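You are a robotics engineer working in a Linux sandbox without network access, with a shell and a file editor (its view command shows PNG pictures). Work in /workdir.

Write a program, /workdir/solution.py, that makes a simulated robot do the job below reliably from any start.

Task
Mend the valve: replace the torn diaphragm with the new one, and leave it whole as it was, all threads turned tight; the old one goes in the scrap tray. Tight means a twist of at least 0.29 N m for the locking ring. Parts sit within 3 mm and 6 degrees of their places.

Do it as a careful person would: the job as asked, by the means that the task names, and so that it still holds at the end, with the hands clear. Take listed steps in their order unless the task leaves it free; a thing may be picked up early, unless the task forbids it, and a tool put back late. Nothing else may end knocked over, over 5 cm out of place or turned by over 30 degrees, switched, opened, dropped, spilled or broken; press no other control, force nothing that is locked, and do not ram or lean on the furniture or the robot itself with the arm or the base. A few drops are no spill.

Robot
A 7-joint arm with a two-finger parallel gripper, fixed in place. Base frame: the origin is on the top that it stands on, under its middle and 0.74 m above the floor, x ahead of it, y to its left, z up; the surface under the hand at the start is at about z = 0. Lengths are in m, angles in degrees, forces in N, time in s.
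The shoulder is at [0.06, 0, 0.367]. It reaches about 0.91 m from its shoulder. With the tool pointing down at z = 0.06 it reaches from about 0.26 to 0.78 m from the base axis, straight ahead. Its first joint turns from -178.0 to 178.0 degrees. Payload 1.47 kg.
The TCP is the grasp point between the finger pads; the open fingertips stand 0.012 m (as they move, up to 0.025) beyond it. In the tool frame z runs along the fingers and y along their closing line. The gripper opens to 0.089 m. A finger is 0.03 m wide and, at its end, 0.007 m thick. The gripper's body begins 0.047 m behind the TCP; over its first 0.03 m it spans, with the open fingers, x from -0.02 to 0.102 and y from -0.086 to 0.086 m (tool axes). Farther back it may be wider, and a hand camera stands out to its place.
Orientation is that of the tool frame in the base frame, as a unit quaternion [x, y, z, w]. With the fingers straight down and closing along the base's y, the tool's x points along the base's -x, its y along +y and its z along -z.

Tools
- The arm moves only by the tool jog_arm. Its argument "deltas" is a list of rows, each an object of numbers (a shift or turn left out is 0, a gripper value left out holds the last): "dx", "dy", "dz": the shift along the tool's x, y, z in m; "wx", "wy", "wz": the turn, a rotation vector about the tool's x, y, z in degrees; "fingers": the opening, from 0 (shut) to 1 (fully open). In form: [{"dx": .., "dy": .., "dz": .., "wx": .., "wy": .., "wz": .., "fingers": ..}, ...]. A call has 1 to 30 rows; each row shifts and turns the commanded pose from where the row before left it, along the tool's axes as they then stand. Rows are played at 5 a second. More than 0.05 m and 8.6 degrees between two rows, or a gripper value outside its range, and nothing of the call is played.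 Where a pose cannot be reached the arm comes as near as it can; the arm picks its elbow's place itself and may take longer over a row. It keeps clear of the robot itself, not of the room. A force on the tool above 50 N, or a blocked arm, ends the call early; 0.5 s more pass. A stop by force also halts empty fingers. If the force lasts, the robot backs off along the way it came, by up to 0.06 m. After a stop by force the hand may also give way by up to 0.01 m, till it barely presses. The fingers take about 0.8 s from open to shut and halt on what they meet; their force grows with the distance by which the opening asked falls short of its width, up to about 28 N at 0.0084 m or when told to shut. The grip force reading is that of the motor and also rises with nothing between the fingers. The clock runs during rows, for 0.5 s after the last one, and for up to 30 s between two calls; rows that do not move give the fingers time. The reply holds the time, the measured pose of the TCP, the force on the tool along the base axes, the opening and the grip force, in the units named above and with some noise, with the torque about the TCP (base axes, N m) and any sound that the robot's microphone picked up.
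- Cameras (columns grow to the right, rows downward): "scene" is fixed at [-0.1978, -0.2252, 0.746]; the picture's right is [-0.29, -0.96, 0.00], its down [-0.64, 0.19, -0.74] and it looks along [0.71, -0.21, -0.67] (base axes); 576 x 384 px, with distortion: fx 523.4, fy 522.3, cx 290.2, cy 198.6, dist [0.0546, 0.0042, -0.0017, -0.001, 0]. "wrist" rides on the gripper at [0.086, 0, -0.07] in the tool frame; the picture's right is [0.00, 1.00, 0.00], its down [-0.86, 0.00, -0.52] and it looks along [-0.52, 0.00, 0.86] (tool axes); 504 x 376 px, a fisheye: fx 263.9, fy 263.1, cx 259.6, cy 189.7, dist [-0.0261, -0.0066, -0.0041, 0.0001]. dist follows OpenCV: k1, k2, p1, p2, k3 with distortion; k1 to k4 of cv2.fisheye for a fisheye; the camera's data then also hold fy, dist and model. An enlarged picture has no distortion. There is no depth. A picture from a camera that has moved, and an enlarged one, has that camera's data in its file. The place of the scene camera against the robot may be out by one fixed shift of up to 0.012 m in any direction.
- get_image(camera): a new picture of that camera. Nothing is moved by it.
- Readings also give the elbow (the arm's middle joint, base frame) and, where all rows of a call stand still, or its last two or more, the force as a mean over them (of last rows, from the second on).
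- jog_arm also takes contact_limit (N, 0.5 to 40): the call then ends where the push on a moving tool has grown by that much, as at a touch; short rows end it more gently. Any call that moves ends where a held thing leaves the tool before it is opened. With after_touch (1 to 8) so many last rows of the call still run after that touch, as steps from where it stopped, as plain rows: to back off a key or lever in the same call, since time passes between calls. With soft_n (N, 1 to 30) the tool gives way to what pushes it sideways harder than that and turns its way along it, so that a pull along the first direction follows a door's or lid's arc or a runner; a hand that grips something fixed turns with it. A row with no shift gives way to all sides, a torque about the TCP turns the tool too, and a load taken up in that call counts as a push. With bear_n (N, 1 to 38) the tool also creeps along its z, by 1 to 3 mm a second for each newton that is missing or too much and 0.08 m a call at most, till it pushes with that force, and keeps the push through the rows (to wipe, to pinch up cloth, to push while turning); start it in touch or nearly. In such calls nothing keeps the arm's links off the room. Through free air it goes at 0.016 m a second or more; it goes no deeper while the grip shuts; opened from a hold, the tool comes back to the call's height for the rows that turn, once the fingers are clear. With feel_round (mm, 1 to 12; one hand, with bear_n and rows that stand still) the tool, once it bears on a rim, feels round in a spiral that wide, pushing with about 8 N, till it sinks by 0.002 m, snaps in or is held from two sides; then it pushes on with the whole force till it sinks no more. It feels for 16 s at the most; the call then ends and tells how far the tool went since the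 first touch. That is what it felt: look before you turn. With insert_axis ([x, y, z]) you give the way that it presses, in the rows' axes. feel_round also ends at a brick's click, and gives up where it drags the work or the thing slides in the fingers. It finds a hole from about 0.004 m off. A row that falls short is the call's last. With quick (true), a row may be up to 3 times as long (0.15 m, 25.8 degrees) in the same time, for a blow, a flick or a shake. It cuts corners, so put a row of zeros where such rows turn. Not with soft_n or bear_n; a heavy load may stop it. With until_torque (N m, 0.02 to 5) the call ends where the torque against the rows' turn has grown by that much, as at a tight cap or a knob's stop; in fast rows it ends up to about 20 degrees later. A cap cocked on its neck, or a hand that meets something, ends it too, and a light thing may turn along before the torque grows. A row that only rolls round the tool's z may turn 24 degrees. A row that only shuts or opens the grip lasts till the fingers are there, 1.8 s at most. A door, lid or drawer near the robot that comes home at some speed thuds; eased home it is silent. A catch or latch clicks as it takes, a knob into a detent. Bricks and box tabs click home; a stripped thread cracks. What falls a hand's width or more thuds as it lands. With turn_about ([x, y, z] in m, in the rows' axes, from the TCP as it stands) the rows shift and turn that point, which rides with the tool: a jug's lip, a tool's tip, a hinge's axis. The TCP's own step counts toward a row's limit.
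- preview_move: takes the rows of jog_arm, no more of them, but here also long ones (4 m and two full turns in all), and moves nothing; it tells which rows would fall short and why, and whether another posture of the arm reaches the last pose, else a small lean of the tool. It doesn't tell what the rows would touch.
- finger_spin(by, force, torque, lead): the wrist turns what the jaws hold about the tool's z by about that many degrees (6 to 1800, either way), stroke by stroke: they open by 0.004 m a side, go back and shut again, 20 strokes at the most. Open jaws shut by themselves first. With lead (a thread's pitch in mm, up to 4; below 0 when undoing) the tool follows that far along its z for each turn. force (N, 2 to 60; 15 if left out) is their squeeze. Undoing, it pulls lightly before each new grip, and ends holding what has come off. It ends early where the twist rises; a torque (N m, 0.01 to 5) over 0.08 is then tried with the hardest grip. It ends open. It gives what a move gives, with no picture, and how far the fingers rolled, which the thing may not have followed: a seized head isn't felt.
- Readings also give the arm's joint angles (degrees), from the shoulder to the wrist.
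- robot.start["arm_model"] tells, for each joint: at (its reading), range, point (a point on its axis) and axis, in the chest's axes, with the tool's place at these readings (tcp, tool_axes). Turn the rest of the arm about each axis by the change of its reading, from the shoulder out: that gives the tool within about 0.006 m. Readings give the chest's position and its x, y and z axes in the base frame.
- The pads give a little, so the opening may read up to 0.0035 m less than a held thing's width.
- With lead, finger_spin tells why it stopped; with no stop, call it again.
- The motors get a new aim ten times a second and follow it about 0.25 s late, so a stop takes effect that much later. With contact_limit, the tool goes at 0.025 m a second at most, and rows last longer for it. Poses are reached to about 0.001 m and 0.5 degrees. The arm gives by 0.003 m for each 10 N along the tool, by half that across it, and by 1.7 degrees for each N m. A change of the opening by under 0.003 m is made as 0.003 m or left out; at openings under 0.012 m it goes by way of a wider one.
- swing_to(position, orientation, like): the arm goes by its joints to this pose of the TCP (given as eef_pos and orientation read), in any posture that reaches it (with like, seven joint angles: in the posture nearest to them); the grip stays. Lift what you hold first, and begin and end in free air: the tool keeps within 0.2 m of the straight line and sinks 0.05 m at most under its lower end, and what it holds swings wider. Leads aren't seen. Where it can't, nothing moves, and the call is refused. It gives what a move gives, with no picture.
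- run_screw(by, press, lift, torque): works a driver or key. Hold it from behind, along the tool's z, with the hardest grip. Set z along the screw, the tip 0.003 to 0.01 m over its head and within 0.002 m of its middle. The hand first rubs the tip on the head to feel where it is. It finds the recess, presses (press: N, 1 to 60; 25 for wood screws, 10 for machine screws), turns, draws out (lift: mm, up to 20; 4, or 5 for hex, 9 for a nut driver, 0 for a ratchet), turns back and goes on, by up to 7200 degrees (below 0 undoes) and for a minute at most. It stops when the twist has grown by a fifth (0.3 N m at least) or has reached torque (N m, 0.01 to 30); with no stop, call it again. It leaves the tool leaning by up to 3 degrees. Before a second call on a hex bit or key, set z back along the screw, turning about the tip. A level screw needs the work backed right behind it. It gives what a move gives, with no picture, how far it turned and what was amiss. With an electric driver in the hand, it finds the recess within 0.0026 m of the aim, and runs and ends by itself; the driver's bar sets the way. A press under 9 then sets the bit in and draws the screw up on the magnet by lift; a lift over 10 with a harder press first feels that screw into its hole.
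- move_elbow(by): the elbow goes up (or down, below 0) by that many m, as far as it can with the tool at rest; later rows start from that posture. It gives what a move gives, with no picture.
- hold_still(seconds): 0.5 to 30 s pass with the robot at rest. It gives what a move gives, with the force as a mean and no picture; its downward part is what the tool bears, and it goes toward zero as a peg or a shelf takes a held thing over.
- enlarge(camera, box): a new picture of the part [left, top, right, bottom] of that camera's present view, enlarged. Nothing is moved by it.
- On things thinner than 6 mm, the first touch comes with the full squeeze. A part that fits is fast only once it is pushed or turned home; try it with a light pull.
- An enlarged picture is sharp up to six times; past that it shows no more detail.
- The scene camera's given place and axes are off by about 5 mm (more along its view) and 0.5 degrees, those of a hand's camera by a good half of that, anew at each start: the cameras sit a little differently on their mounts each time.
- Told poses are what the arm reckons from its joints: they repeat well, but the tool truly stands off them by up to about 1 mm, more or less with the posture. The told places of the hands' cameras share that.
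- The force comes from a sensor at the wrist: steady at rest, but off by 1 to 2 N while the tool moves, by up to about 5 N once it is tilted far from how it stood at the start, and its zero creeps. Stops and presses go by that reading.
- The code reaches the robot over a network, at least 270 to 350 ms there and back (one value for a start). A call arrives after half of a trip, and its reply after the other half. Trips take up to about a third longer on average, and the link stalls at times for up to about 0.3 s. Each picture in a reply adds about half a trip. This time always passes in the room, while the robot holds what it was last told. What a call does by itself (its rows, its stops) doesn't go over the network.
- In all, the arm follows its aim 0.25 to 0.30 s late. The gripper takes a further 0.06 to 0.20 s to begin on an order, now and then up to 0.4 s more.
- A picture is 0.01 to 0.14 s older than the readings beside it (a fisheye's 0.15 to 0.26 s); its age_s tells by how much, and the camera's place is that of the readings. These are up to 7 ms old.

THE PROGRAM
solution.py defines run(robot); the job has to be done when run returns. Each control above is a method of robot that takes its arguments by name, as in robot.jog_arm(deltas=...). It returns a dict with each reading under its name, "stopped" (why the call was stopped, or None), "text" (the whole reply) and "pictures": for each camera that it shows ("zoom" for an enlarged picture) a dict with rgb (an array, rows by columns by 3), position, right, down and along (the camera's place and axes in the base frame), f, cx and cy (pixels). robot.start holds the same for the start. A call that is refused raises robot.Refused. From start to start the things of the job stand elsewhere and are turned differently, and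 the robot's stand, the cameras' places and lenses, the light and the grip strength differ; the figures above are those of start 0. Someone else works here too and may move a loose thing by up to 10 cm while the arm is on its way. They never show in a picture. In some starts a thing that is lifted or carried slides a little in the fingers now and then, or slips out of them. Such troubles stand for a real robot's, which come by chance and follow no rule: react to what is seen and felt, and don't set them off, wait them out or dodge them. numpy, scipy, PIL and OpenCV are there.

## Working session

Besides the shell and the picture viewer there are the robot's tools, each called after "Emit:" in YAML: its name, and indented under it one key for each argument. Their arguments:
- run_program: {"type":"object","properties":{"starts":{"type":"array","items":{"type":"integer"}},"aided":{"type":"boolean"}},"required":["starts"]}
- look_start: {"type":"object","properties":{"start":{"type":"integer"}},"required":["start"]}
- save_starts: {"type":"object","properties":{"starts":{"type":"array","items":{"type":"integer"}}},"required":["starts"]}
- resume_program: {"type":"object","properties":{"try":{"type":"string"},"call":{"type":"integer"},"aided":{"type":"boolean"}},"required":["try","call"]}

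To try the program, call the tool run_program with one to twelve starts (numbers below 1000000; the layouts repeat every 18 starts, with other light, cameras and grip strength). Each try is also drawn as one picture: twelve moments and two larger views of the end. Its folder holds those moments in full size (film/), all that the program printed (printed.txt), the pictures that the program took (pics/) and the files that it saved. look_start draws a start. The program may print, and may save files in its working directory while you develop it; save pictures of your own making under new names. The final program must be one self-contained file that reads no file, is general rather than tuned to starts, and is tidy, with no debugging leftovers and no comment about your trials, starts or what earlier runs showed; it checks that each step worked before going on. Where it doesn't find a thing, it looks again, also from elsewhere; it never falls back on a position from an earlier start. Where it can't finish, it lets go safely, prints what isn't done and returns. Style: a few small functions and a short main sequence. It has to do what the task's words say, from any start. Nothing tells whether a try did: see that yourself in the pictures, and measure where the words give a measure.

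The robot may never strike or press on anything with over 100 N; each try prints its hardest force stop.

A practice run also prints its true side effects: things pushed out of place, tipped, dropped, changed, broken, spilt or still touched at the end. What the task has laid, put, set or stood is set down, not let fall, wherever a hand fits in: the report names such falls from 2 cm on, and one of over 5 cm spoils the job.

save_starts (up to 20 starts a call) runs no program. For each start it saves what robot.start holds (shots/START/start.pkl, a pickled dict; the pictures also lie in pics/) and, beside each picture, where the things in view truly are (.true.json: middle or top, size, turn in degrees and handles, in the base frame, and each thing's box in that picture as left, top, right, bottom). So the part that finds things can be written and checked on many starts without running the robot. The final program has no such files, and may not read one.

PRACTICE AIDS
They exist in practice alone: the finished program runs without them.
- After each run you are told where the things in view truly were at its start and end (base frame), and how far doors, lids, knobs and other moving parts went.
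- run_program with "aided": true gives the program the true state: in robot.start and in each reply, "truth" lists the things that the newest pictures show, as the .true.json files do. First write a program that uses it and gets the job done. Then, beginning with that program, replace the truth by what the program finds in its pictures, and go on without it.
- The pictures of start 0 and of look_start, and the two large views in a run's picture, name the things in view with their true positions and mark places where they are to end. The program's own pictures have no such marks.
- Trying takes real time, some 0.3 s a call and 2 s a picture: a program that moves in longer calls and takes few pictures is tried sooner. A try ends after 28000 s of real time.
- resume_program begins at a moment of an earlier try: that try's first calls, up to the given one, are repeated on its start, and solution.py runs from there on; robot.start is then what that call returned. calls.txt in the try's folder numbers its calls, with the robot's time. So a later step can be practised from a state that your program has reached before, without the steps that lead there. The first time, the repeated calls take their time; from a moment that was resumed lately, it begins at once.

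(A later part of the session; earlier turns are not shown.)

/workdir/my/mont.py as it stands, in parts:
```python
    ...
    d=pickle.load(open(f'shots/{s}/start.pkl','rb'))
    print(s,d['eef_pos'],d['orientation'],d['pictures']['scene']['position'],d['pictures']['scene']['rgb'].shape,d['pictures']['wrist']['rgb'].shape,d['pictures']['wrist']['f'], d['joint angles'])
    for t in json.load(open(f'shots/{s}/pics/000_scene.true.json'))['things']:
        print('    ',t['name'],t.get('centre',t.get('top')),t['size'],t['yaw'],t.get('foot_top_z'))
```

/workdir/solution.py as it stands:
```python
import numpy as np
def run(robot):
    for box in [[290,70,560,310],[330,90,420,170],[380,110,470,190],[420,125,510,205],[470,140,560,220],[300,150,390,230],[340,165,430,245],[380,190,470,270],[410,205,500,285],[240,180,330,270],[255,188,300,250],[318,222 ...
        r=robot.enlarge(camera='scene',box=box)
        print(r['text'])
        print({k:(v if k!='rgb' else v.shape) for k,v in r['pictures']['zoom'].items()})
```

View /workdir/my/t.png

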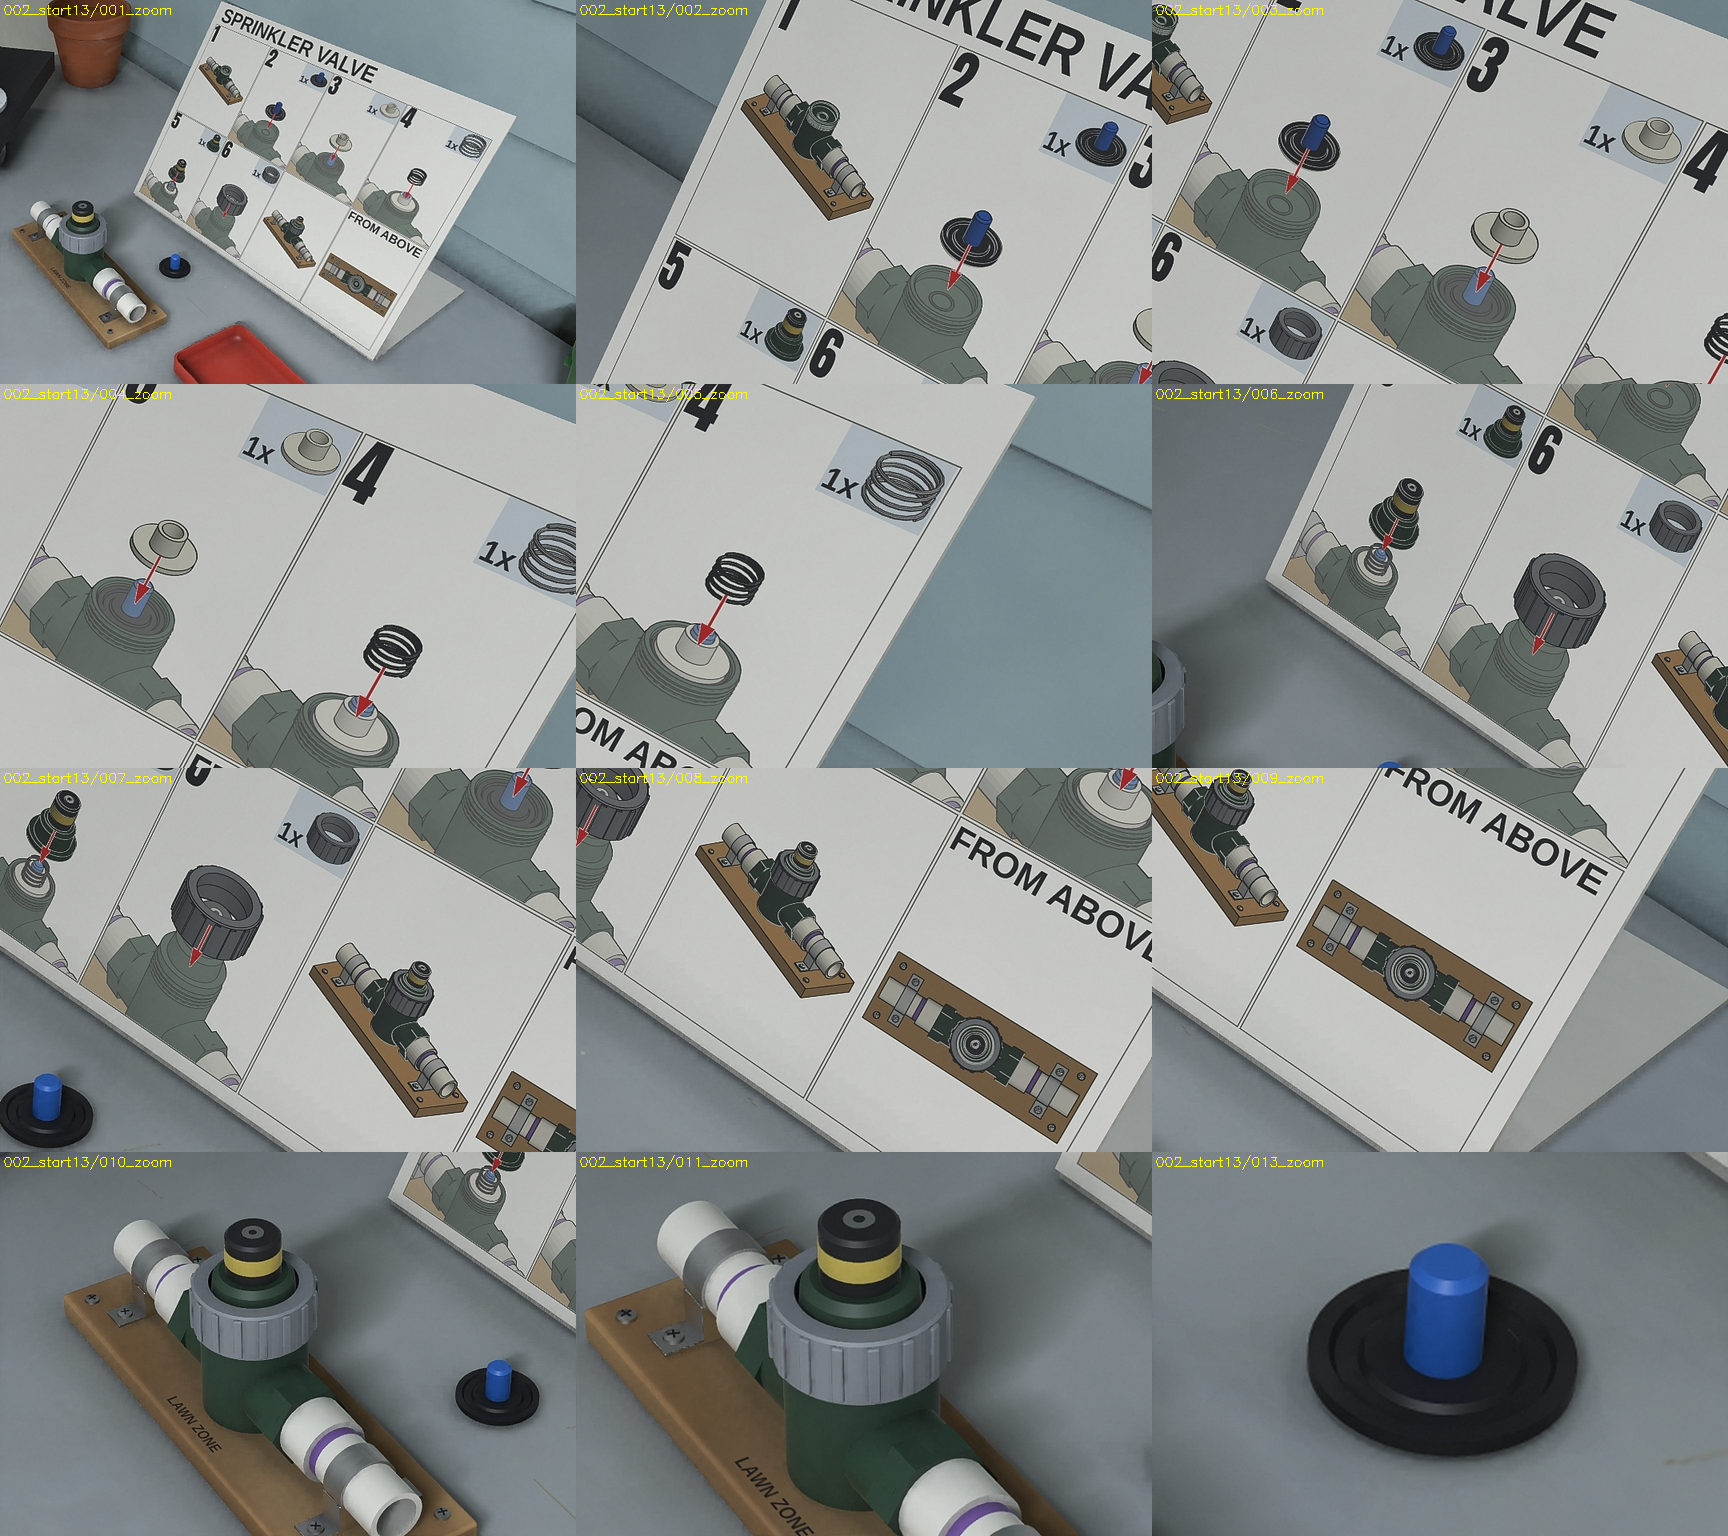

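```bash
cd /workdir; cat > my/lib.py <<'E'
import numpy as np, cv2, pickle
from scipy.spatial.transform import Rotation as Rot

def down(yaw):
    return Rot.from_euler('z', yaw, degrees=True) * Rot.from_quat([0, 1, 0, 0])

class Arm:
    def __init__(s, robot):
        s.robot = robot; s.r = robot.start; s.n = 0
        s.sync()
    def sync(s):
        s.p = np.array(s.r['eef_pos'], float); s.R = Rot.from_quat(s.r['orientation'])
    def call(s, name, **k):
        s.r = getattr(s.robot, name)(**k); s.n += 1
        r = s.r
        kk = {a: b for a, b in k.items() if a != 'deltas'}
        print('#', s.n, name, kk, 'pics', list(r.get('pictures', {})))
        print('   ', r['text'].replace('\n', ' | '))
        if name not in ('enlarge',):
            for t in r.get('truth', []) or []:
                print('      T', t['name'], t.get('centre', t.get('top')), t['size'], t['yaw'], t.get('tilt'), t.get('foot_top_z'))
        return r
    def rows(s, p, R=None, step=0.04, ang=8, fingers=None):
        R = s.R if R is None else R
        p = np.array(p, float)
        rv = (s.R.inv() * R).as_rotvec()
        n = int(max(1, np.ceil(np.linalg.norm(p - s.p) / step), np.ceil(np.degrees(np.linalg.norm(rv)) / ang)))
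        out = []
        d = (p - s.p) / n; cur = s.R
        for i in range(n):
            l = cur.inv().apply(d); w = np.degrees(rv / n)
            row = dict(dx=l[0], dy=l[1], dz=l[2], wx=w[0], wy=w[1], wz=w[2])
            if fingers is not None: row['fingers'] = fingers
            out.append({k: float(v) for k, v in row.items()})
            cur = cur * Rot.from_rotvec(rv / n)
        s.p, s.R = p, R
        return out
    def go(s, p, R=None, step=0.04, ang=8, fingers=None, **k):
        rows = s.rows(p, R, step, ang, fingers)
        for i in range(0, len(rows), 30):
            r = s.call('jog_arm', deltas=rows[i:i + 30], **k)
            if r['stopped']:
                s.sync(); break
        print('    want', s.p.round(4), 'err', ((np.array(r['eef_pos']) - s.p) * 1000).round(1), (s.R.inv() * Rot.from_quat(r['orientation'])).as_rotvec(degrees=True).round(2))
        return r
    def grip(s, f):
        return s.call('jog_arm', deltas=[{'fingers': float(f)}])
    def zoom(s, cam, X, half):
        P = s.robot_pic(cam)
def project(c, X):
    X = np.atleast_2d(X) - c['position']
    q = np.stack([X @ c['right'], X @ c['down'], X @ c['along']], -1)
    m = c.get('model')
    x, y = q[:, 0] / q[:, 2], q[:, 1] / q[:, 2]
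    if m == 'fisheye':
        r = np.hypot(x, y); t = np.arctan2(np.hypot(q[:,0],q[:,1]), q[:,2]); k = c['dist']
        td = t * (1 + k[0] * t**2 + k[1] * t**4 + k[2] * t**6 + k[3] * t**8)
        rr=np.maximum(np.hypot(q[:,0],q[:,1]),1e-9)
        x, y = q[:,0] * td / rr, q[:,1] * td / rr
    elif m == 'radial':
        k1, k2, p1, p2, k3 = c['dist']; r2 = x * x + y * y; g = 1 + k1 * r2 + k2 * r2**2 + k3 * r2**3
        x, y = x * g + 2 * p1 * x * y + p2 * (r2 + 2 * x * x), y * g + p1 * (r2 + 2 * y * y) + 2 * p2 * x * y
    return np.stack([c['f'] * x + c['cx'], c.get('fy', c['f']) * y + c['cy']], -1)
def truth(r, name):
    for t in r.get('truth', []):
        if t['name'] == name: return np.array(t.get('centre', t.get('top')))
def zoom(a, cam, X, half):
    c = a.cams[cam]
    u, v = project(c, X)[0]
    h = half * c['f'] / np.linalg.norm(np.array(X) - c['position'])
    H,W=c['rgb'].shape[:2]
    box = [int(max(0,u - h*W/H)), int(max(0,v - h)), int(min(W,u + h*W/H)), int(min(H,v + h))]
    r=a.robot.enlarge(camera=cam, box=box); a.n+=1
    print('#',a.n,'zoom',cam,box,r['text'])
    return r
_c=Arm.call
def call(s,name,**k):
    r=_c(s,name,**k)
    s.cams.update(r.get('pictures',{}))
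    return r
Arm.call=call
_i=Arm.__init__
def init(s,robot):
    _i(s,robot); s.cams=dict(robot.start.get('pictures',{}))
Arm.__init__=init
E
cat > my/e1.py <<'E'
def run(robot):
    a=Arm(robot)
    V=truth(robot.start,'locking ring')
    a.go(a.p+[0,0,0.03])
    R=down(45)
    a.call('swing_to',position=[V[0],V[1],0.35],orientation=list(R.as_quat()),like=[-35,0,0,110,0,70,100]); a.sync()
    a.go([V[0],V[1],0.2],R)
    zoom(a,'wrist',V,0.06)
    a.go([V[0],V[1],0.14],R)
    zoom(a,'wrist',V,0.05)
    # fingertip reach
    Q=V+[-0.12,-0.12,0]
    a.go([Q[0],Q[1],0.14],R)
    for f in [1,0.7,0.45,0.2,0]:
        a.go([Q[0],Q[1],0.035],R,fingers=f)
        a.go([Q[0],Q[1],0.0],R,step=0.002,contact_limit=3)
        a.call('hold_still',seconds=0.5)
    a.go([Q[0],Q[1],0.14],R,fingers=1)
    a.go([V[0],V[1],0.14],R)
    a.go([V[0],V[1],0.086],R,step=0.02)
    a.grip(0)
E
cat my/lib.py my/e1.py > solution.py
```

```text
(no output)
```

Emit:
run_program:
  starts: [13]
  aided: true

```text
start 13: the program ran to its end; ended at 45 s after 26 calls; force stops 0; side effects: valve ring is still touched; picture: runs/003_start13/film.png
truly, at the start (base frame, m): new diaphragm middle [0.416, -0.19, 0.011], turned -90.0 degrees; valve bonnet middle [0.304, -0.233, 0.093], turned -45.0 degrees; locking ring middle [0.304, -0.233, 0.074], turned -45.0 degrees; valve scrap top [0.516, -0.375, 0.004], turned -45.0 degrees
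truly, at the end (base frame, m): new diaphragm middle [0.416, -0.19, 0.011], turned -90.0 degrees; valve bonnet middle [0.304, -0.233, 0.093], turned -45.0 degrees; locking ring middle [0.304, -0.233, 0.074], turned -45.0 degrees; valve scrap top [0.516, -0.375, 0.004], turned -45.0 degrees; scrap tray middle [0.516, -0.375, 0.012], turned -45.0 degrees; leaflet middle [0.554, -0.095, 0.133], turned -39.0 degrees
.051, 0.051, 0.041] -45.0 0 [0.072, 0.113]
      T locking ring [0.304, -0.233, 0.074] [0.06, 0.06, 0.024] -45.0 0 [0.062, 0.086]
      T valve scrap [0.516, -0.375, 0.004] [0.124, 0.094] -45.0 None None
      T leaflet [0.554, -0.095, 0.133] [0.42, 0.193, 0.265] -39.0 0 [0.0, 0.265]
      T scrap tray [0.516, -0.375, 0.012] [0.13, 0.1, 0.024] -45.0 0 [0.0, 0.024]
    want [ 0.304 -0.233  0.14 ] err [0.3 0.3 1. ] [-0.26  0.02 -0.03]
# 25 jog_arm {} pics []
    time: 43.1 | eef_pos: [0.304, -0.2334, 0.0866] | orientation: [-0.382, 0.924, 0.004, 0.0] | force: [0.1, 0.5, 0.4] | torque: [-0.08, 0.01, 0.01] | gripper_width: 0.0888 | grip_force: 0.1 | joint angles: [-46.0, 10.1, 2.0, 155.5, -0.9, 14.7, 91.9] | elbow: [0.1332, -0.0729, 0.6461] | joints allow a turn about the tool's z of: [130.0, -310.0] | chest position: [0.0, 0.0001, 0.367] | chest axes: [[1.0, 0.0, 0.0], [0.0, 1.0, 0.0], [0.0, 0.0, 1.0]]
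      T new diaphragm [0.416, -0.19, 0.011] [0.041, 0.041, 0.022] -90.0 0 [0.0, 0.022]
      T valve bonnet [0.304, -0.233, 0.093] [0.051, 0.051, 0.041] -45.0 0 [0.072, 0.113]
      T locking ring [0.304, -0.233, 0.074] [0.06, 0.06, 0.024] -45.0 0 [0.062, 0.086]
      T valve scrap [0.516, -0.375, 0.004] [0.124, 0.094] -45.0 None None
      T scrap tray [0.516, -0.375, 0.012] [0.13, 0.1, 0.024] -45.0 0 [0.0, 0.024]
      T leaflet [0.554, -0.095, 0.133] [0.42, 0.193, 0.265] -39.0 0 [0.0, 0.265]
    want [ 0.304 -0.233  0.086] err [ 0.  -0.4  0.6] [-0.42 -0.18  0.08]
# 26 jog_arm {} pics []
    time: 45.3 | eef_pos: [0.3042, -0.2334, 0.0866] | orientation: [-0.382, 0.924, 0.001, 0.0] | force: [0.6, -0.2, 0.0] | mean force: [-0.01, 0.16, 0.94] | torque: [-0.16, -0.14, 0.01] | gripper_width: 0.0596 | grip_force: 27.8 | joint angles: [-45.9, 10.1, 2.0, 155.7, -1.0, 14.3, 92.0] | elbow: [0.1332, -0.0729, 0.6461] | joints allow a turn about the tool's z of: [130.0, -310.0] | chest position: [0.0, 0.0001, 0.367] | chest axes: [[1.0, 0.0, 0.0], [0.0, 1.0, 0.0], [0.0, 0.0, 1.0]]
      T new diaphragm [0.416, -0.19, 0.011] [0.041, 0.041, 0.022] -90.0 0 [0.0, 0.022]
      T valve bonnet [0.304, -0.233, 0.093] [0.051, 0.051, 0.041] -45.0 0 [0.072, 0.113]
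      T locking ring [0.304, -0.233, 0.074] [0.06, 0.06, 0.024] -45.0 0 [0.062, 0.086]
      T valve scrap [0.516, -0.375, 0.004] [0.124, 0.094] -45.0 None None
      T scrap tray [0.516, -0.375, 0.012] [0.13, 0.1, 0.024] -45.0 0 [0.0, 0.024]
      T leaflet [0.554, -0.095, 0.133] [0.42, 0.193, 0.265] -39.0 0 [0.0, 0.265]
```

```bash
cd /workdir; grep -v '      T ' runs/003_start13/printed.txt | sed 's/| chest pos.*//' | cut -c1-520; ls runs/003_start13/pics
```

```text
# 1 jog_arm {} pics []
    time: 0.9 | eef_pos: [0.1276, -0.3342, 0.4122] | orientation: [0.001, 1.0, -0.001, 0.001] | force: [-0.2, 0.3, 0.5] | torque: [-0.04, -0.04, 0.0] | gripper_width: 0.0888 | grip_force: 0.1 | joint angles: [-85.5, -27.2, 5.4, 128.7, 2.6, 78.3, 98.9] | elbow: [0.058, 0.0881, 0.6512] | joints allow a turn about the tool's z of: [120.0, -350.0] 
    want [ 0.1274 -0.3342  0.4121] err [0.2 0.  0.1] [ 0.11 -0.   -0.  ]
# 2 swing_to {'position': [np.float64(0.304), np.float64(-0.233), 0.35], 'orientation': [np.float64(-0.3826834323650898), np.float64(0.9238795325112867), np.float64(0.0), np.float64(0.0)], 'like': [-35, 0, 0, 110, 0, 70, 100]} pics []
    time: 2.9 | eef_pos: [0.3042, -0.233, 0.3497] | orientation: [-0.384, 0.924, 0.001, -0.003] | force: [-0.3, 0.3, 0.1] | torque: [-0.05, -0.05, 0.0] | gripper_width: 0.0888 | grip_force: 0.0 | joint angles: [-52.2, -26.8, 7.4, 138.4, 3.4, 68.5, 88.1] | elbow: [0.0129, 0.0718, 0.652] 
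# 3 jog_arm {} pics []
    time: 4.6 | eef_pos: [0.3043, -0.2327, 0.1998] | orientation: [-0.383, 0.924, 0.001, 0.002] | force: [0.0, 0.2, 0.0] | torque: [-0.02, 0.01, 0.01] | gripper_width: 0.0888 | grip_force: 0.2 | joint angles: [-51.7, -13.0, 8.3, 153.9, 3.4, 39.0, 88.7] | elbow: [0.056, 0.0169, 0.6639] | joints allow a turn about the tool's z of: [90.0, -310.0] 
    want [ 0.304 -0.233  0.2  ] err [ 0.3  0.3 -0.2] [-0.02 -0.26 -0.03]
# 4 zoom wrist [271, 172, 362, 240] 5.12 times; it has an f, cx and cy of its own
# 5 jog_arm {} pics []
    time: 6.5 | eef_pos: [0.3051, -0.2328, 0.1402] | orientation: [-0.382, 0.924, 0.001, 0.002] | force: [0.0, 0.1, -0.1] | torque: [-0.02, 0.0, 0.0] | gripper_width: 0.0888 | grip_force: 0.0 | joint angles: [-51.9, -1.9, 8.5, 156.0, 1.3, 25.8, 90.5] | elbow: [0.092, -0.0281, 0.6621] | joints allow a turn about the tool's z of: [80.0, -260.0] 
    want [ 0.304 -0.233  0.14 ] err [1.1 0.2 0.2] [-0.02 -0.26  0.08]
# 6 zoom wrist [279, 178, 354, 234] 6.24 times; it has an f, cx and cy of its own
# 7 jog_arm {} pics []
    time: 9.8 | eef_pos: [0.1861, -0.3519, 0.1395] | orientation: [-0.382, 0.924, -0.001, 0.003] | force: [-0.2, 0.3, 0.2] | torque: [-0.04, -0.03, 0.0] | gripper_width: 0.0888 | grip_force: 0.0 | joint angles: [-64.2, 4.0, -6.1, 148.9, 1.6, 27.1, 63.4] | elbow: [0.086, -0.0681, 0.656] | joints allow a turn about the tool's z of: [110.0, -240.0] 
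    want [ 0.184 -0.353  0.14 ] err [ 2.1  1.1 -0.5] [ 0.24 -0.27  0.08]
# 8 jog_arm {} pics []
    time: 12.1 | eef_pos: [0.1854, -0.3523, 0.0354] | orientation: [-0.382, 0.924, -0.001, 0.002] | force: [-0.3, 0.3, -0.2] | torque: [-0.04, -0.03, 0.0] | gripper_width: 0.0888 | grip_force: 0.0 | joint angles: [-68.3, 25.2, -1.2, 146.5, 5.6, 8.3, 60.2] | elbow: [0.123, -0.16, 0.6098] | joints allow a turn about the tool's z of: [160.0, -290.0] 
    want [ 0.184 -0.353  0.035] err [1.4 0.7 0.4] [ 0.19 -0.17  0.08]
# 9 jog_arm {'contact_limit': 3} pics []
    time: 15.6 | eef_pos: [0.1853, -0.3527, 0.0127] | orientation: [-0.382, 0.924, 0.0, 0.002] | force: [0.0, 0.3, 0.9] | torque: [-0.01, 0.05, 0.0] | gripper_width: 0.0888 | grip_force: 0.0 | joint angles: [-68.7, 30.1, -0.6, 145.0, 6.2, 5.0, 59.7] | elbow: [0.1293, -0.1789, 0.5939] | joints allow a turn about the tool's z of: [160.0, -290.0] 
    want [ 0.1853 -0.3527  0.0127] err [0. 0. 0.] [0. 0. 0.]
# 10 hold_still {'seconds': 0.5} pics []
    time: 17.0 | eef_pos: [0.1853, -0.3527, 0.0127] | orientation: [-0.382, 0.924, 0.0, 0.002] | force: [-0.2, 0.2, 0.5] | mean force: [-0.02, 0.2, 0.56] | torque: [-0.02, 0.0, 0.0] | gripper_width: 0.0888 | grip_force: 0.1 | joint angles: [-68.8, 30.1, -0.5, 145.0, 6.2, 4.9, 59.6] | elbow: [0.1293, -0.1789, 0.5939] 
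# 11 jog_arm {} pics []
    time: 18.6 | eef_pos: [0.1845, -0.3526, 0.0349] | orientation: [-0.382, 0.924, 0.0, 0.002] | force: [0.0, 0.3, 0.0] | torque: [-0.03, 0.0, 0.0] | gripper_width: 0.0622 | grip_force: 0.1 | joint angles: [-68.1, 25.3, -1.4, 146.5, 6.1, 8.2, 59.6] | elbow: [0.123, -0.1608, 0.61] | joints allow a turn about the tool's z of: [160.0, -290.0] 
    want [ 0.184 -0.353  0.035] err [ 0.5  0.4 -0.1] [ 0.09 -0.21  0.08]
# 12 jog_arm {'contact_limit': 3} pics []
    time: 21.3 | eef_pos: [0.1845, -0.3525, 0.021] | orientation: [-0.382, 0.924, 0.0, 0.002] | force: [0.1, -0.2, 0.7] | torque: [0.01, 0.03, 0.01] | gripper_width: 0.0622 | grip_force: 0.1 | joint angles: [-68.4, 28.2, -1.0, 145.7, 6.6, 6.2, 59.3] | elbow: [0.1271, -0.172, 0.6001] | joints allow a turn about the tool's z of: [160.0, -290.0] 
    want [ 0.1845 -0.3525  0.021 ] err [0. 0. 0.] [0. 0. 0.]
# 13 hold_still {'seconds': 0.5} pics []
    time: 22.6 | eef_pos: [0.1845, -0.3525, 0.0211] | orientation: [-0.382, 0.924, 0.0, 0.002] | force: [0.0, -0.3, 0.5] | mean force: [0.04, -0.25, 0.45] | torque: [0.01, 0.01, 0.02] | gripper_width: 0.0622 | grip_force: 0.1 | joint angles: [-68.4, 28.2, -1.0, 145.7, 6.6, 6.1, 59.3] | elbow: [0.1271, -0.172, 0.6001] 
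# 14 jog_arm {} pics []
    time: 24.3 | eef_pos: [0.1843, -0.3532, 0.0351] | orientation: [-0.382, 0.924, -0.001, -0.002] | force: [0.2, 0.1, -0.2] | torque: [-0.02, 0.04, 0.0] | gripper_width: 0.04 | grip_force: 0.1 | joint angles: [-66.6, 25.3, -2.6, 146.5, 6.1, 8.2, 60.1] | elbow: [0.1259, -0.159, 0.61] | joints allow a turn about the tool's z of: [160.0, -290.0] 
    want [ 0.184 -0.353  0.035] err [ 0.3 -0.2  0.1] [0.02 0.26 0.08]
# 15 jog_arm {'contact_limit': 3} pics []
    time: 26.6 | eef_pos: [0.1843, -0.3535, 0.0247] | orientation: [-0.382, 0.924, -0.001, -0.002] | force: [0.0, 0.2, 0.1] | torque: [-0.03, -0.01, 0.01] | gripper_width: 0.04 | grip_force: 0.0 | joint angles: [-67.1, 27.5, -2.1, 145.8, 6.5, 6.6, 59.7] | elbow: [0.129, -0.1679, 0.603] | joints allow a turn about the tool's z of: [160.0, -290.0] 
    want [ 0.1843 -0.3535  0.0247] err [0. 0. 0.] [0. 0. 0.]
# 16 hold_still {'seconds': 0.5} pics []
    time: 28.1 | eef_pos: [0.1843, -0.3535, 0.0247] | orientation: [-0.382, 0.924, -0.001, -0.002] | force: [0.0, 0.0, 0.2] | mean force: [0.08, 0.07, 0.18] | torque: [-0.01, -0.02, 0.01] | gripper_width: 0.04 | grip_force: 0.1 | joint angles: [-67.0, 27.5, -2.1, 145.8, 6.5, 6.5, 59.7] | elbow: [0.129, -0.1679, 0.603] 
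# 17 jog_arm {} pics []
    time: 29.7 | eef_pos: [0.1834, -0.353, 0.0354] | orientation: [-0.382, 0.924, -0.002, 0.003] | force: [-0.3, 0.0, -0.2] | torque: [0.0, -0.04, 0.01] | gripper_width: 0.0181 | grip_force: 0.0 | joint angles: [-67.9, 25.2, -1.6, 146.6, 6.8, 8.1, 59.0] | elbow: [0.123, -0.1599, 0.6099] | joints allow a turn about the tool's z of: [160.0, -290.0] 
    want [ 0.184 -0.353  0.035] err [-0.6  0.   0.4] [ 0.34 -0.23  0.08]
# 18 jog_arm {'contact_limit': 3} pics []
    time: 32.0 | eef_pos: [0.1834, -0.3529, 0.0257] | orientation: [-0.382, 0.924, -0.001, 0.002] | force: [-0.1, 0.3, 1.2] | torque: [0.0, -0.01, -0.01] | gripper_width: 0.0181 | grip_force: 0.4 | joint angles: [-68.2, 27.2, -1.3, 146.1, 7.1, 6.6, 58.7] | elbow: [0.126, -0.1679, 0.6039] | joints allow a turn about the tool's z of: [160.0, -290.0] 
    want [ 0.1834 -0.3529  0.0257] err [0. 0. 0.] [0. 0. 0.]
# 19 hold_still {'seconds': 0.5} pics []
    time: 33.4 | eef_pos: [0.1834, -0.3529, 0.0258] | orientation: [-0.382, 0.924, -0.001, 0.002] | force: [0.0, 0.3, 0.6] | mean force: [-0.07, 0.46, 0.75] | torque: [-0.01, 0.01, 0.0] | gripper_width: 0.0181 | grip_force: 0.3 | joint angles: [-68.2, 27.2, -1.3, 146.1, 7.1, 6.6, 58.7] | elbow: [0.126, -0.1679, 0.6039] 
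# 20 jog_arm {} pics []
    time: 34.5 | eef_pos: [0.1839, -0.3525, 0.0348] | orientation: [-0.386, 0.923, 0.0, -0.003] | force: [-0.2, -0.2, -0.2] | torque: [0.04, 0.0, 0.01] | gripper_width: 0.0 | grip_force: 22.6 | joint angles: [-66.4, 25.3, -2.8, 146.6, 6.5, 8.2, 59.3] | elbow: [0.127, -0.159, 0.6101] | joints allow a turn about the tool's z of: [160.0, -290.0] 
    want [ 0.184 -0.353  0.035] err [-0.1  0.5 -0.2] [-0.13  0.32 -0.39]
# 21 jog_arm {'contact_limit': 3} pics []
    time: 36.8 | eef_pos: [0.1844, -0.3535, 0.0249] | orientation: [-0.386, 0.923, 0.0, -0.002] | force: [-0.1, 0.2, 0.3] | torque: [-0.04, -0.04, 0.0] | gripper_width: 0.0 | grip_force: 22.2 | joint angles: [-66.8, 27.5, -2.2, 145.8, 6.8, 6.7, 59.0] | elbow: [0.1299, -0.1681, 0.603] | joints allow a turn about the tool's z of: [160.0, -290.0] 
    want [ 0.1844 -0.3535  0.0249] err [0. 0. 0.] [0. 0. 0.]
# 22 hold_still {'seconds': 0.5} pics []
    time: 38.2 | eef_pos: [0.1843, -0.3534, 0.0249] | orientation: [-0.386, 0.923, 0.0, -0.003] | force: [0.1, 0.2, 0.1] | mean force: [-0.01, 0.18, 0.12] | torque: [-0.03, 0.02, 0.01] | gripper_width: 0.0 | grip_force: 22.8 | joint angles: [-66.8, 27.5, -2.3, 145.8, 6.8, 6.7, 59.0] | elbow: [0.1299, -0.1681, 0.603] 
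# 23 jog_arm {} pics []
    time: 39.7 | eef_pos: [0.1832, -0.3526, 0.1406] | orientation: [-0.382, 0.924, 0.002, 0.0] | force: [-0.2, -0.6, 0.1] | torque: [0.07, -0.04, 0.01] | gripper_width: 0.0888 | grip_force: 0.2 | joint angles: [-61.2, 3.9, -9.4, 148.7, 1.3, 27.7, 63.4] | elbow: [0.0871, -0.0671, 0.656] | joints allow a turn about the tool's z of: [110.0, -240.0] 
    want [ 0.184 -0.353  0.14 ] err [-0.8  0.4  0.6] [-0.21 -0.09  0.08]
# 24 jog_arm {} pics []
    time: 41.6 | eef_pos: [0.3043, -0.2327, 0.141] | orientation: [-0.383, 0.924, 0.002, -0.001] | force: [0.0, -0.2, -0.1] | torque: [0.03, -0.01, 0.0] | gripper_width: 0.0888 | grip_force: 0.0 | joint angles: [-46.5, -1.9, 3.0, 155.8, 0.2, 26.5, 91.2] | elbow: [0.091, -0.0291, 0.6619] | joints allow a turn about the tool's z of: [80.0, -260.0] 
    want [ 0.304 -0.233  0.14 ] err [0.3 0.3 1. ] [-0.26  0.02 -0.03]
# 25 jog_arm {} pics []
    time: 43.1 | eef_pos: [0.304, -0.2334, 0.0866] | orientation: [-0.382, 0.924, 0.004, 0.0] | force: [0.1, 0.5, 0.4] | torque: [-0.08, 0.01, 0.01] | gripper_width: 0.0888 | grip_force: 0.1 | joint angles: [-46.0, 10.1, 2.0, 155.5, -0.9, 14.7, 91.9] | elbow: [0.1332, -0.0729, 0.6461] | joints allow a turn about the tool's z of: [130.0, -310.0] 
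    want [ 0.304 -0.233  0.086] err [ 0.  -0.4  0.6] [-0.42 -0.18  0.08]
# 26 jog_arm {} pics []
    time: 45.3 | eef_pos: [0.3042, -0.2334, 0.0866] | orientation: [-0.382, 0.924, 0.001, 0.0] | force: [0.6, -0.2, 0.0] | mean force: [-0.01, 0.16, 0.94] | torque: [-0.16, -0.14, 0.01] | gripper_width: 0.0596 | grip_force: 27.8 | joint angles: [-45.9, 10.1, 2.0, 155.7, -1.0, 14.3, 92.0] | elbow: [0.1332, -0.0729, 0.6461] | joints allow a turn about the tool's z of: [130.0, -310.0] 
000_scene.json
000_scene.png
000_wrist.json
000_wrist.png
004_zoom.json
004_zoom.png
007_zoom.json
007_zoom.png
```

View /workdir/runs/003_start13/film.png

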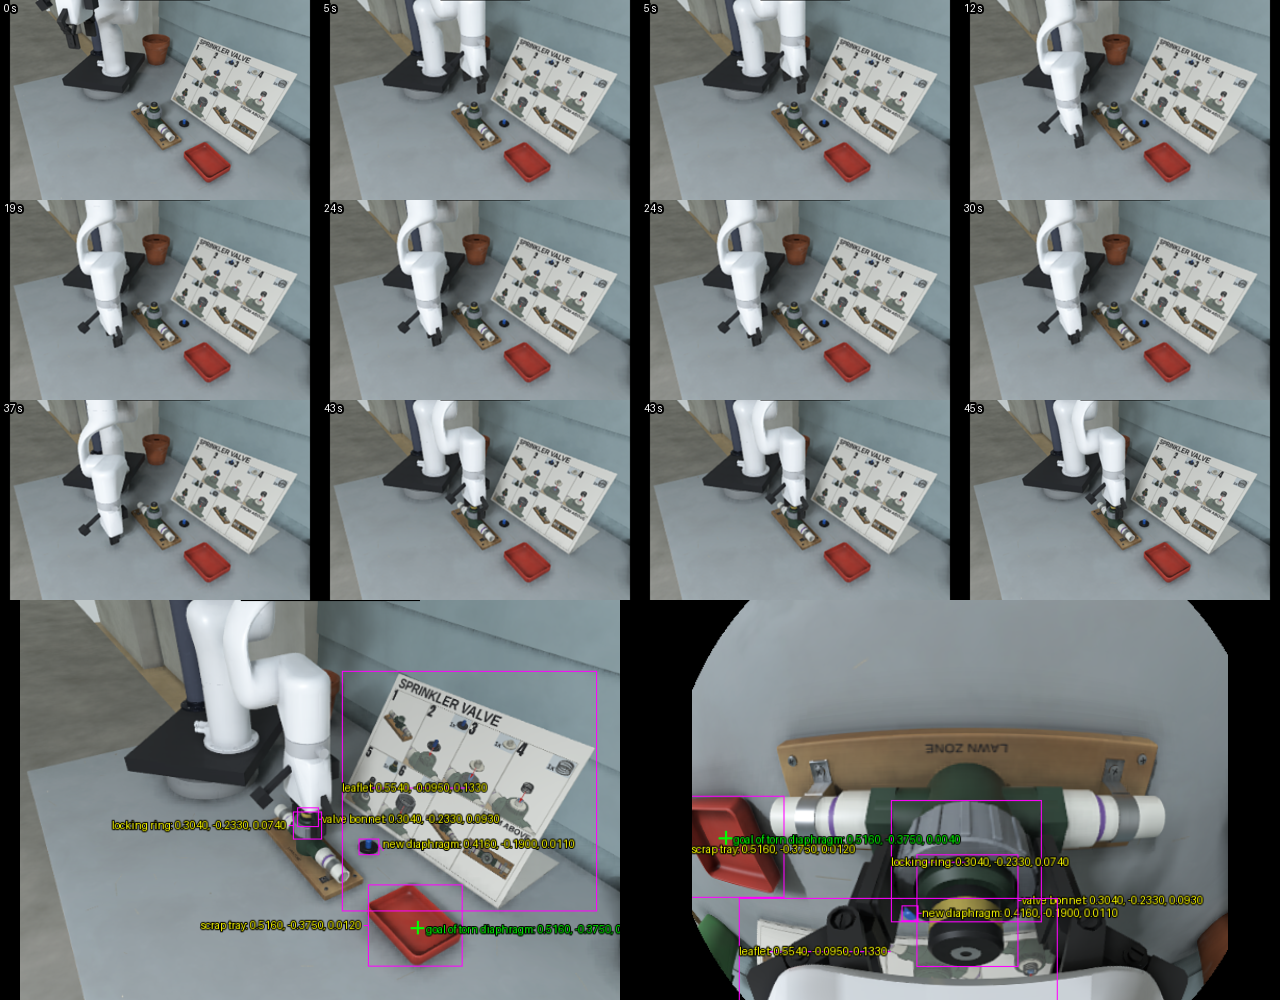

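```bash
cd /workdir; cat > my/show.sh <<'E'
#!/bin/bash
# show.sh rundir [pattern to keep in truth]
d=$(ls -d runs/$1* | tail -1)
if [ -n "$2" ]; then grep -vP "      T (?!($2))" $d/printed.txt; else grep -v '      T ' $d/printed.txt; fi | sed -E 's/\| chest position: \[[^]]*\] \| chest axes: \[\[[^]]*\], \[[^]]*\], \[[^]]*\]\]//; s/\| elbow: \[[^]]*\]//; s/np.float64//g; s/\| joint angles: \[[^]]*\]//; s/joints allow a turn about the tool.s z of/allow/; s/ pics \[\]//'
E
chmod +x my/show.sh
cat > my/e1.py <<'E'
def run(robot):
    a=Arm(robot)
    for i in range(6):
        r=a.call('finger_spin',by=-180,force=30,lead=-2,torque=1.0)
        a.call('get_image',camera='wrist')
        if r['gripper_width']<0.0605: break
E
cat my/lib.py my/e1.py > solution.py
```

```text
(no output)
```

Emit:
resume_program:
  try: "003_start13"
  call: 26
  aided: true

```text
start 13: the program ran to its end; ended at 148 s after 10 calls; force stops 0; side effects: valve ring is still touched; picture: runs/004_start13/film.png
truly, at the start (base frame, m): new diaphragm middle [0.416, -0.19, 0.011], turned -90.0 degrees; valve bonnet middle [0.304, -0.233, 0.093], turned -45.0 degrees; locking ring middle [0.304, -0.233, 0.074], turned -45.0 degrees; valve scrap top [0.516, -0.375, 0.004], turned -45.0 degrees
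truly, at the end (base frame, m): new diaphragm middle [0.416, -0.19, 0.011], turned -90.0 degrees; valve bonnet middle [0.304, -0.233, 0.093], turned -45.0 degrees; locking ring middle [0.304, -0.233, 0.085], turned 138.0 degrees; valve scrap top [0.516, -0.375, 0.004], turned -45.0 degrees; scrap tray middle [0.516, -0.375, 0.012], turned -45.0 degrees; leaflet middle [0.554, -0.095, 0.133], turned -39.0 degrees
ocking ring [0.304, -0.233, 0.079] [0.06, 0.06, 0.024] -42.0 0 [0.067, 0.091]
      T valve scrap [0.516, -0.375, 0.004] [0.124, 0.094] -45.0 None None
      T scrap tray [0.516, -0.375, 0.012] [0.13, 0.1, 0.024] -45.0 0 [0.0, 0.024]
      T leaflet [0.554, -0.095, 0.133] [0.42, 0.193, 0.265] -39.0 0 [0.0, 0.265]
# 8 get_image {'camera': 'wrist'} pics ['wrist']
    taken
      T new diaphragm [0.416, -0.19, 0.011] [0.041, 0.041, 0.022] -90.0 0 [0.0, 0.022]
      T valve bonnet [0.304, -0.233, 0.093] [0.051, 0.051, 0.041] -45.0 0 [0.072, 0.113]
      T locking ring [0.304, -0.233, 0.079] [0.06, 0.06, 0.024] -42.0 0 [0.067, 0.091]
      T valve scrap [0.516, -0.375, 0.004] [0.124, 0.094] -45.0 None None
      T scrap tray [0.516, -0.375, 0.012] [0.13, 0.1, 0.024] -45.0 0 [0.0, 0.024]
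      T leaflet [0.554, -0.095, 0.133] [0.42, 0.193, 0.265] -39.0 0 [0.0, 0.265]
# 9 finger_spin {'by': -180, 'force': 30, 'lead': -2, 'torque': 1.0} pics []
    time: 147.6 | eef_pos: [0.3041, -0.2338, 0.0961] | orientation: [0.92, 0.392, -0.009, 0.0] | force: [-0.2, -0.1, -0.3] | torque: [0.01, -0.02, 0.0] | gripper_width: 0.0596 | grip_force: 27.1 | joint angles: [-66.0, 8.5, 20.1, 155.4, -12.9, 17.4, -79.9] | elbow: [0.114, -0.077, 0.6499] | chest position: [0.0, 0.0001, 0.367] | chest axes: [[1.0, 0.0, 0.0], [0.0, 1.0, 0.0], [0.0, 0.0, 1.0]] | fingers rolled: -180.0 | strokes: 3 | stopped: it has come off its thread and is still held
      T new diaphragm [0.416, -0.19, 0.011] [0.041, 0.041, 0.022] -90.0 0 [0.0, 0.022]
      T valve bonnet [0.304, -0.233, 0.093] [0.051, 0.051, 0.041] -45.0 0 [0.072, 0.113]
      T locking ring [0.304, -0.233, 0.085] [0.06, 0.06, 0.024] 138.0 1 [0.073, 0.098]
      T valve scrap [0.516, -0.375, 0.004] [0.124, 0.094] -45.0 None None
      T scrap tray [0.516, -0.375, 0.012] [0.13, 0.1, 0.024] -45.0 0 [0.0, 0.024]
      T leaflet [0.554, -0.095, 0.133] [0.42, 0.193, 0.265] -39.0 0 [0.0, 0.265]
# 10 get_image {'camera': 'wrist'} pics ['wrist']
    taken
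      T new diaphragm [0.416, -0.19, 0.011] [0.041, 0.041, 0.022] -90.0 0 [0.0, 0.022]
      T valve bonnet [0.304, -0.233, 0.093] [0.051, 0.051, 0.041] -45.0 0 [0.072, 0.113]
      T locking ring [0.304, -0.233, 0.085] [0.06, 0.06, 0.024] 138.0 1 [0.073, 0.098]
      T valve scrap [0.516, -0.375, 0.004] [0.124, 0.094] -45.0 None None
      T scrap tray [0.516, -0.375, 0.012] [0.13, 0.1, 0.024] -45.0 0 [0.0, 0.024]
      T leaflet [0.554, -0.095, 0.133] [0.42, 0.193, 0.265] -39.0 0 [0.0, 0.265]
```

```bash
cd /workdir; ls runs; my/show.sh 004 'lock|valve bon'
```

```text
002_start13
003_start13
004_start13
# 1 finger_spin {'by': -180, 'force': 30, 'lead': -2, 'torque': 1.0}
    time: 56.2 | eef_pos: [0.3035, -0.2342, 0.0871] | orientation: [0.924, 0.383, -0.004, -0.007] | force: [0.0, -0.1, 0.3] | mean force: [-0.09, -0.13, 0.22] | torque: [0.01, 0.02, 0.01] | gripper_width: 0.0736 | grip_force: 0.1    | fingers rolled: -180.0 | strokes: 2
      T valve bonnet [0.304, -0.233, 0.093] [0.051, 0.051, 0.041] -45.0 0 [0.072, 0.113]
      T locking ring [0.304, -0.233, 0.075] [0.06, 0.06, 0.024] 135.0 0 [0.063, 0.087]
# 2 get_image {'camera': 'wrist'} pics ['wrist']
    taken
      T valve bonnet [0.304, -0.233, 0.093] [0.051, 0.051, 0.041] -45.0 0 [0.072, 0.113]
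      T locking ring [0.304, -0.233, 0.075] [0.06, 0.06, 0.024] 135.0 0 [0.063, 0.087]
# 3 finger_spin {'by': -180, 'force': 30, 'lead': -2, 'torque': 1.0}
    time: 79.8 | eef_pos: [0.3036, -0.234, 0.0885] | orientation: [0.923, 0.386, -0.002, -0.004] | force: [0.1, -0.1, -0.1] | mean force: [0.04, 0.04, 0.03] | torque: [0.03, 0.01, 0.01] | gripper_width: 0.0736 | grip_force: 0.1    | fingers rolled: -180.0 | strokes: 3
      T valve bonnet [0.304, -0.233, 0.093] [0.051, 0.051, 0.041] -45.0 0 [0.072, 0.113]
      T locking ring [0.304, -0.233, 0.076] [0.06, 0.06, 0.024] -44.0 0 [0.064, 0.088]
# 4 get_image {'camera': 'wrist'} pics ['wrist']
    taken
      T valve bonnet [0.304, -0.233, 0.093] [0.051, 0.051, 0.041] -45.0 0 [0.072, 0.113]
      T locking ring [0.304, -0.233, 0.076] [0.06, 0.06, 0.024] -44.0 0 [0.064, 0.088]
# 5 finger_spin {'by': -180, 'force': 30, 'lead': -2, 'torque': 1.0}
    time: 103.0 | eef_pos: [0.3039, -0.2339, 0.089] | orientation: [0.921, 0.388, -0.005, -0.004] | force: [-0.1, 0.0, -0.2] | mean force: [-0.19, 0.15, -0.12] | torque: [0.0, 0.0, 0.0] | gripper_width: 0.0736 | grip_force: 0.1    | fingers rolled: -180.0 | strokes: 3
      T valve bonnet [0.304, -0.233, 0.093] [0.051, 0.051, 0.041] -45.0 0 [0.072, 0.113]
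      T locking ring [0.304, -0.233, 0.078] [0.06, 0.06, 0.024] 137.0 0 [0.066, 0.09]
# 6 get_image {'camera': 'wrist'} pics ['wrist']
    taken
      T valve bonnet [0.304, -0.233, 0.093] [0.051, 0.051, 0.041] -45.0 0 [0.072, 0.113]
      T locking ring [0.304, -0.233, 0.078] [0.06, 0.06, 0.024] 137.0 0 [0.066, 0.09]
# 7 finger_spin {'by': -180, 'force': 30, 'lead': -2, 'torque': 1.0}
    time: 126.2 | eef_pos: [0.304, -0.2337, 0.0904] | orientation: [0.92, 0.392, -0.007, 0.0] | force: [-0.1, 0.0, 0.6] | mean force: [-0.15, 0.04, 0.35] | torque: [0.0, 0.0, 0.01] | gripper_width: 0.0736 | grip_force: 0.0    | fingers rolled: -180.0 | strokes: 3
      T valve bonnet [0.304, -0.233, 0.093] [0.051, 0.051, 0.041] -45.0 0 [0.072, 0.113]
      T locking ring [0.304, -0.233, 0.079] [0.06, 0.06, 0.024] -42.0 0 [0.067, 0.091]
# 8 get_image {'camera': 'wrist'} pics ['wrist']
    taken
      T valve bonnet [0.304, -0.233, 0.093] [0.051, 0.051, 0.041] -45.0 0 [0.072, 0.113]
      T locking ring [0.304, -0.233, 0.079] [0.06, 0.06, 0.024] -42.0 0 [0.067, 0.091]
# 9 finger_spin {'by': -180, 'force': 30, 'lead': -2, 'torque': 1.0}
    time: 147.6 | eef_pos: [0.3041, -0.2338, 0.0961] | orientation: [0.92, 0.392, -0.009, 0.0] | force: [-0.2, -0.1, -0.3] | torque: [0.01, -0.02, 0.0] | gripper_width: 0.0596 | grip_force: 27.1    | fingers rolled: -180.0 | strokes: 3 | stopped: it has come off its thread and is still held
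      T valve bonnet [0.304, -0.233, 0.093] [0.051, 0.051, 0.041] -45.0 0 [0.072, 0.113]
      T locking ring [0.304, -0.233, 0.085] [0.06, 0.06, 0.024] 138.0 1 [0.073, 0.098]
# 10 get_image {'camera': 'wrist'} pics ['wrist']
    taken
      T valve bonnet [0.304, -0.233, 0.093] [0.051, 0.051, 0.041] -45.0 0 [0.072, 0.113]
      T locking ring [0.304, -0.233, 0.085] [0.06, 0.06, 0.024] 138.0 1 [0.073, 0.098]
```

```bash
cd /workdir; cat > my/e1.py <<'E'
def look(a,X,half=0.04):
    a.call('get_image',camera='wrist'); 
    a.r=a.last
    zoom(a,'wrist',X,half); zoom(a,'scene',X,half)
def run(robot):
    a=Arm(robot)
    a.cams['scene']=pickle.load(open('/workdir/shots/13/start.pkl','rb'))['pictures']['scene'] if 0 else dict(position=np.array([ 0.488 , -0.9223,  0.6213]),right=np.array([0.974 , 0.2266, 0.    ]),down=np.array([ 0.131 , -0.5629, -0.8161]),along=np.array([-0.185 ,  0.7948, -0.578 ]),f=457,cx=288,cy=192,rgb=np.zeros((384,576,3)))
    V=np.array([0.304,-0.233,0])
    a.go(a.p+[0,0,0.06],step=0.01)
    a.call('get_image',camera='scene')
    a.go(a.p,down(135)); R=down(45); a.go(a.p,R)
    a.call('get_image',camera='wrist')
    Q=V+[-0.04,-0.16,0]
    a.go(Q+[0,0,0.15],R)
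    a.go(Q+[0,0,0.035],R)
    a.go(Q+[0,0,0.015],R,step=0.002,contact_limit=3)
    a.grip(0.85)
    a.go(Q+[0,0,0.15],R)
    a.call('get_image',camera='wrist'); zoom(a,'wrist',Q+[0,0,0.012],0.04)
    a.go(V+[0,0,0.15],R)
    a.call('get_image',camera='wrist'); zoom(a,'wrist',V+[0,0,0.09],0.04); zoom(a,'scene',V+[0,0,0.09],0.04)
    a.go(V+[0,0,0.118],R,fingers=0.5,step=0.01)
    a.grip(0)
    a.go(V+[0,0,0.17],R,step=0.005)
    a.call('get_image',camera='wrist'); zoom(a,'wrist',V+[0,0,0.09],0.04); zoom(a,'scene',V+[0,0,0.1],0.06)
    Q=V+[0.06,-0.22,0]
    a.go(Q+[0,0,0.17],R)
    a.go(Q+[0,0,0.06],R)
    a.go(Q+[0,0,0.03],R,step=0.002,contact_limit=3)
    a.grip(0.6)
    a.go(Q+[0,0,0.15],R)
    a.call('get_image',camera='wrist'); zoom(a,'wrist',Q+[0,0,0.012],0.04)
    a.go(V+[0,0,0.14],R)
    a.call('get_image',camera='wrist'); zoom(a,'wrist',V+[0,0,0.08],0.03); zoom(a,'scene',V+[0,0,0.08],0.03)
E
cat my/lib.py my/e1.py > solution.py
```

```text
(no output)
```

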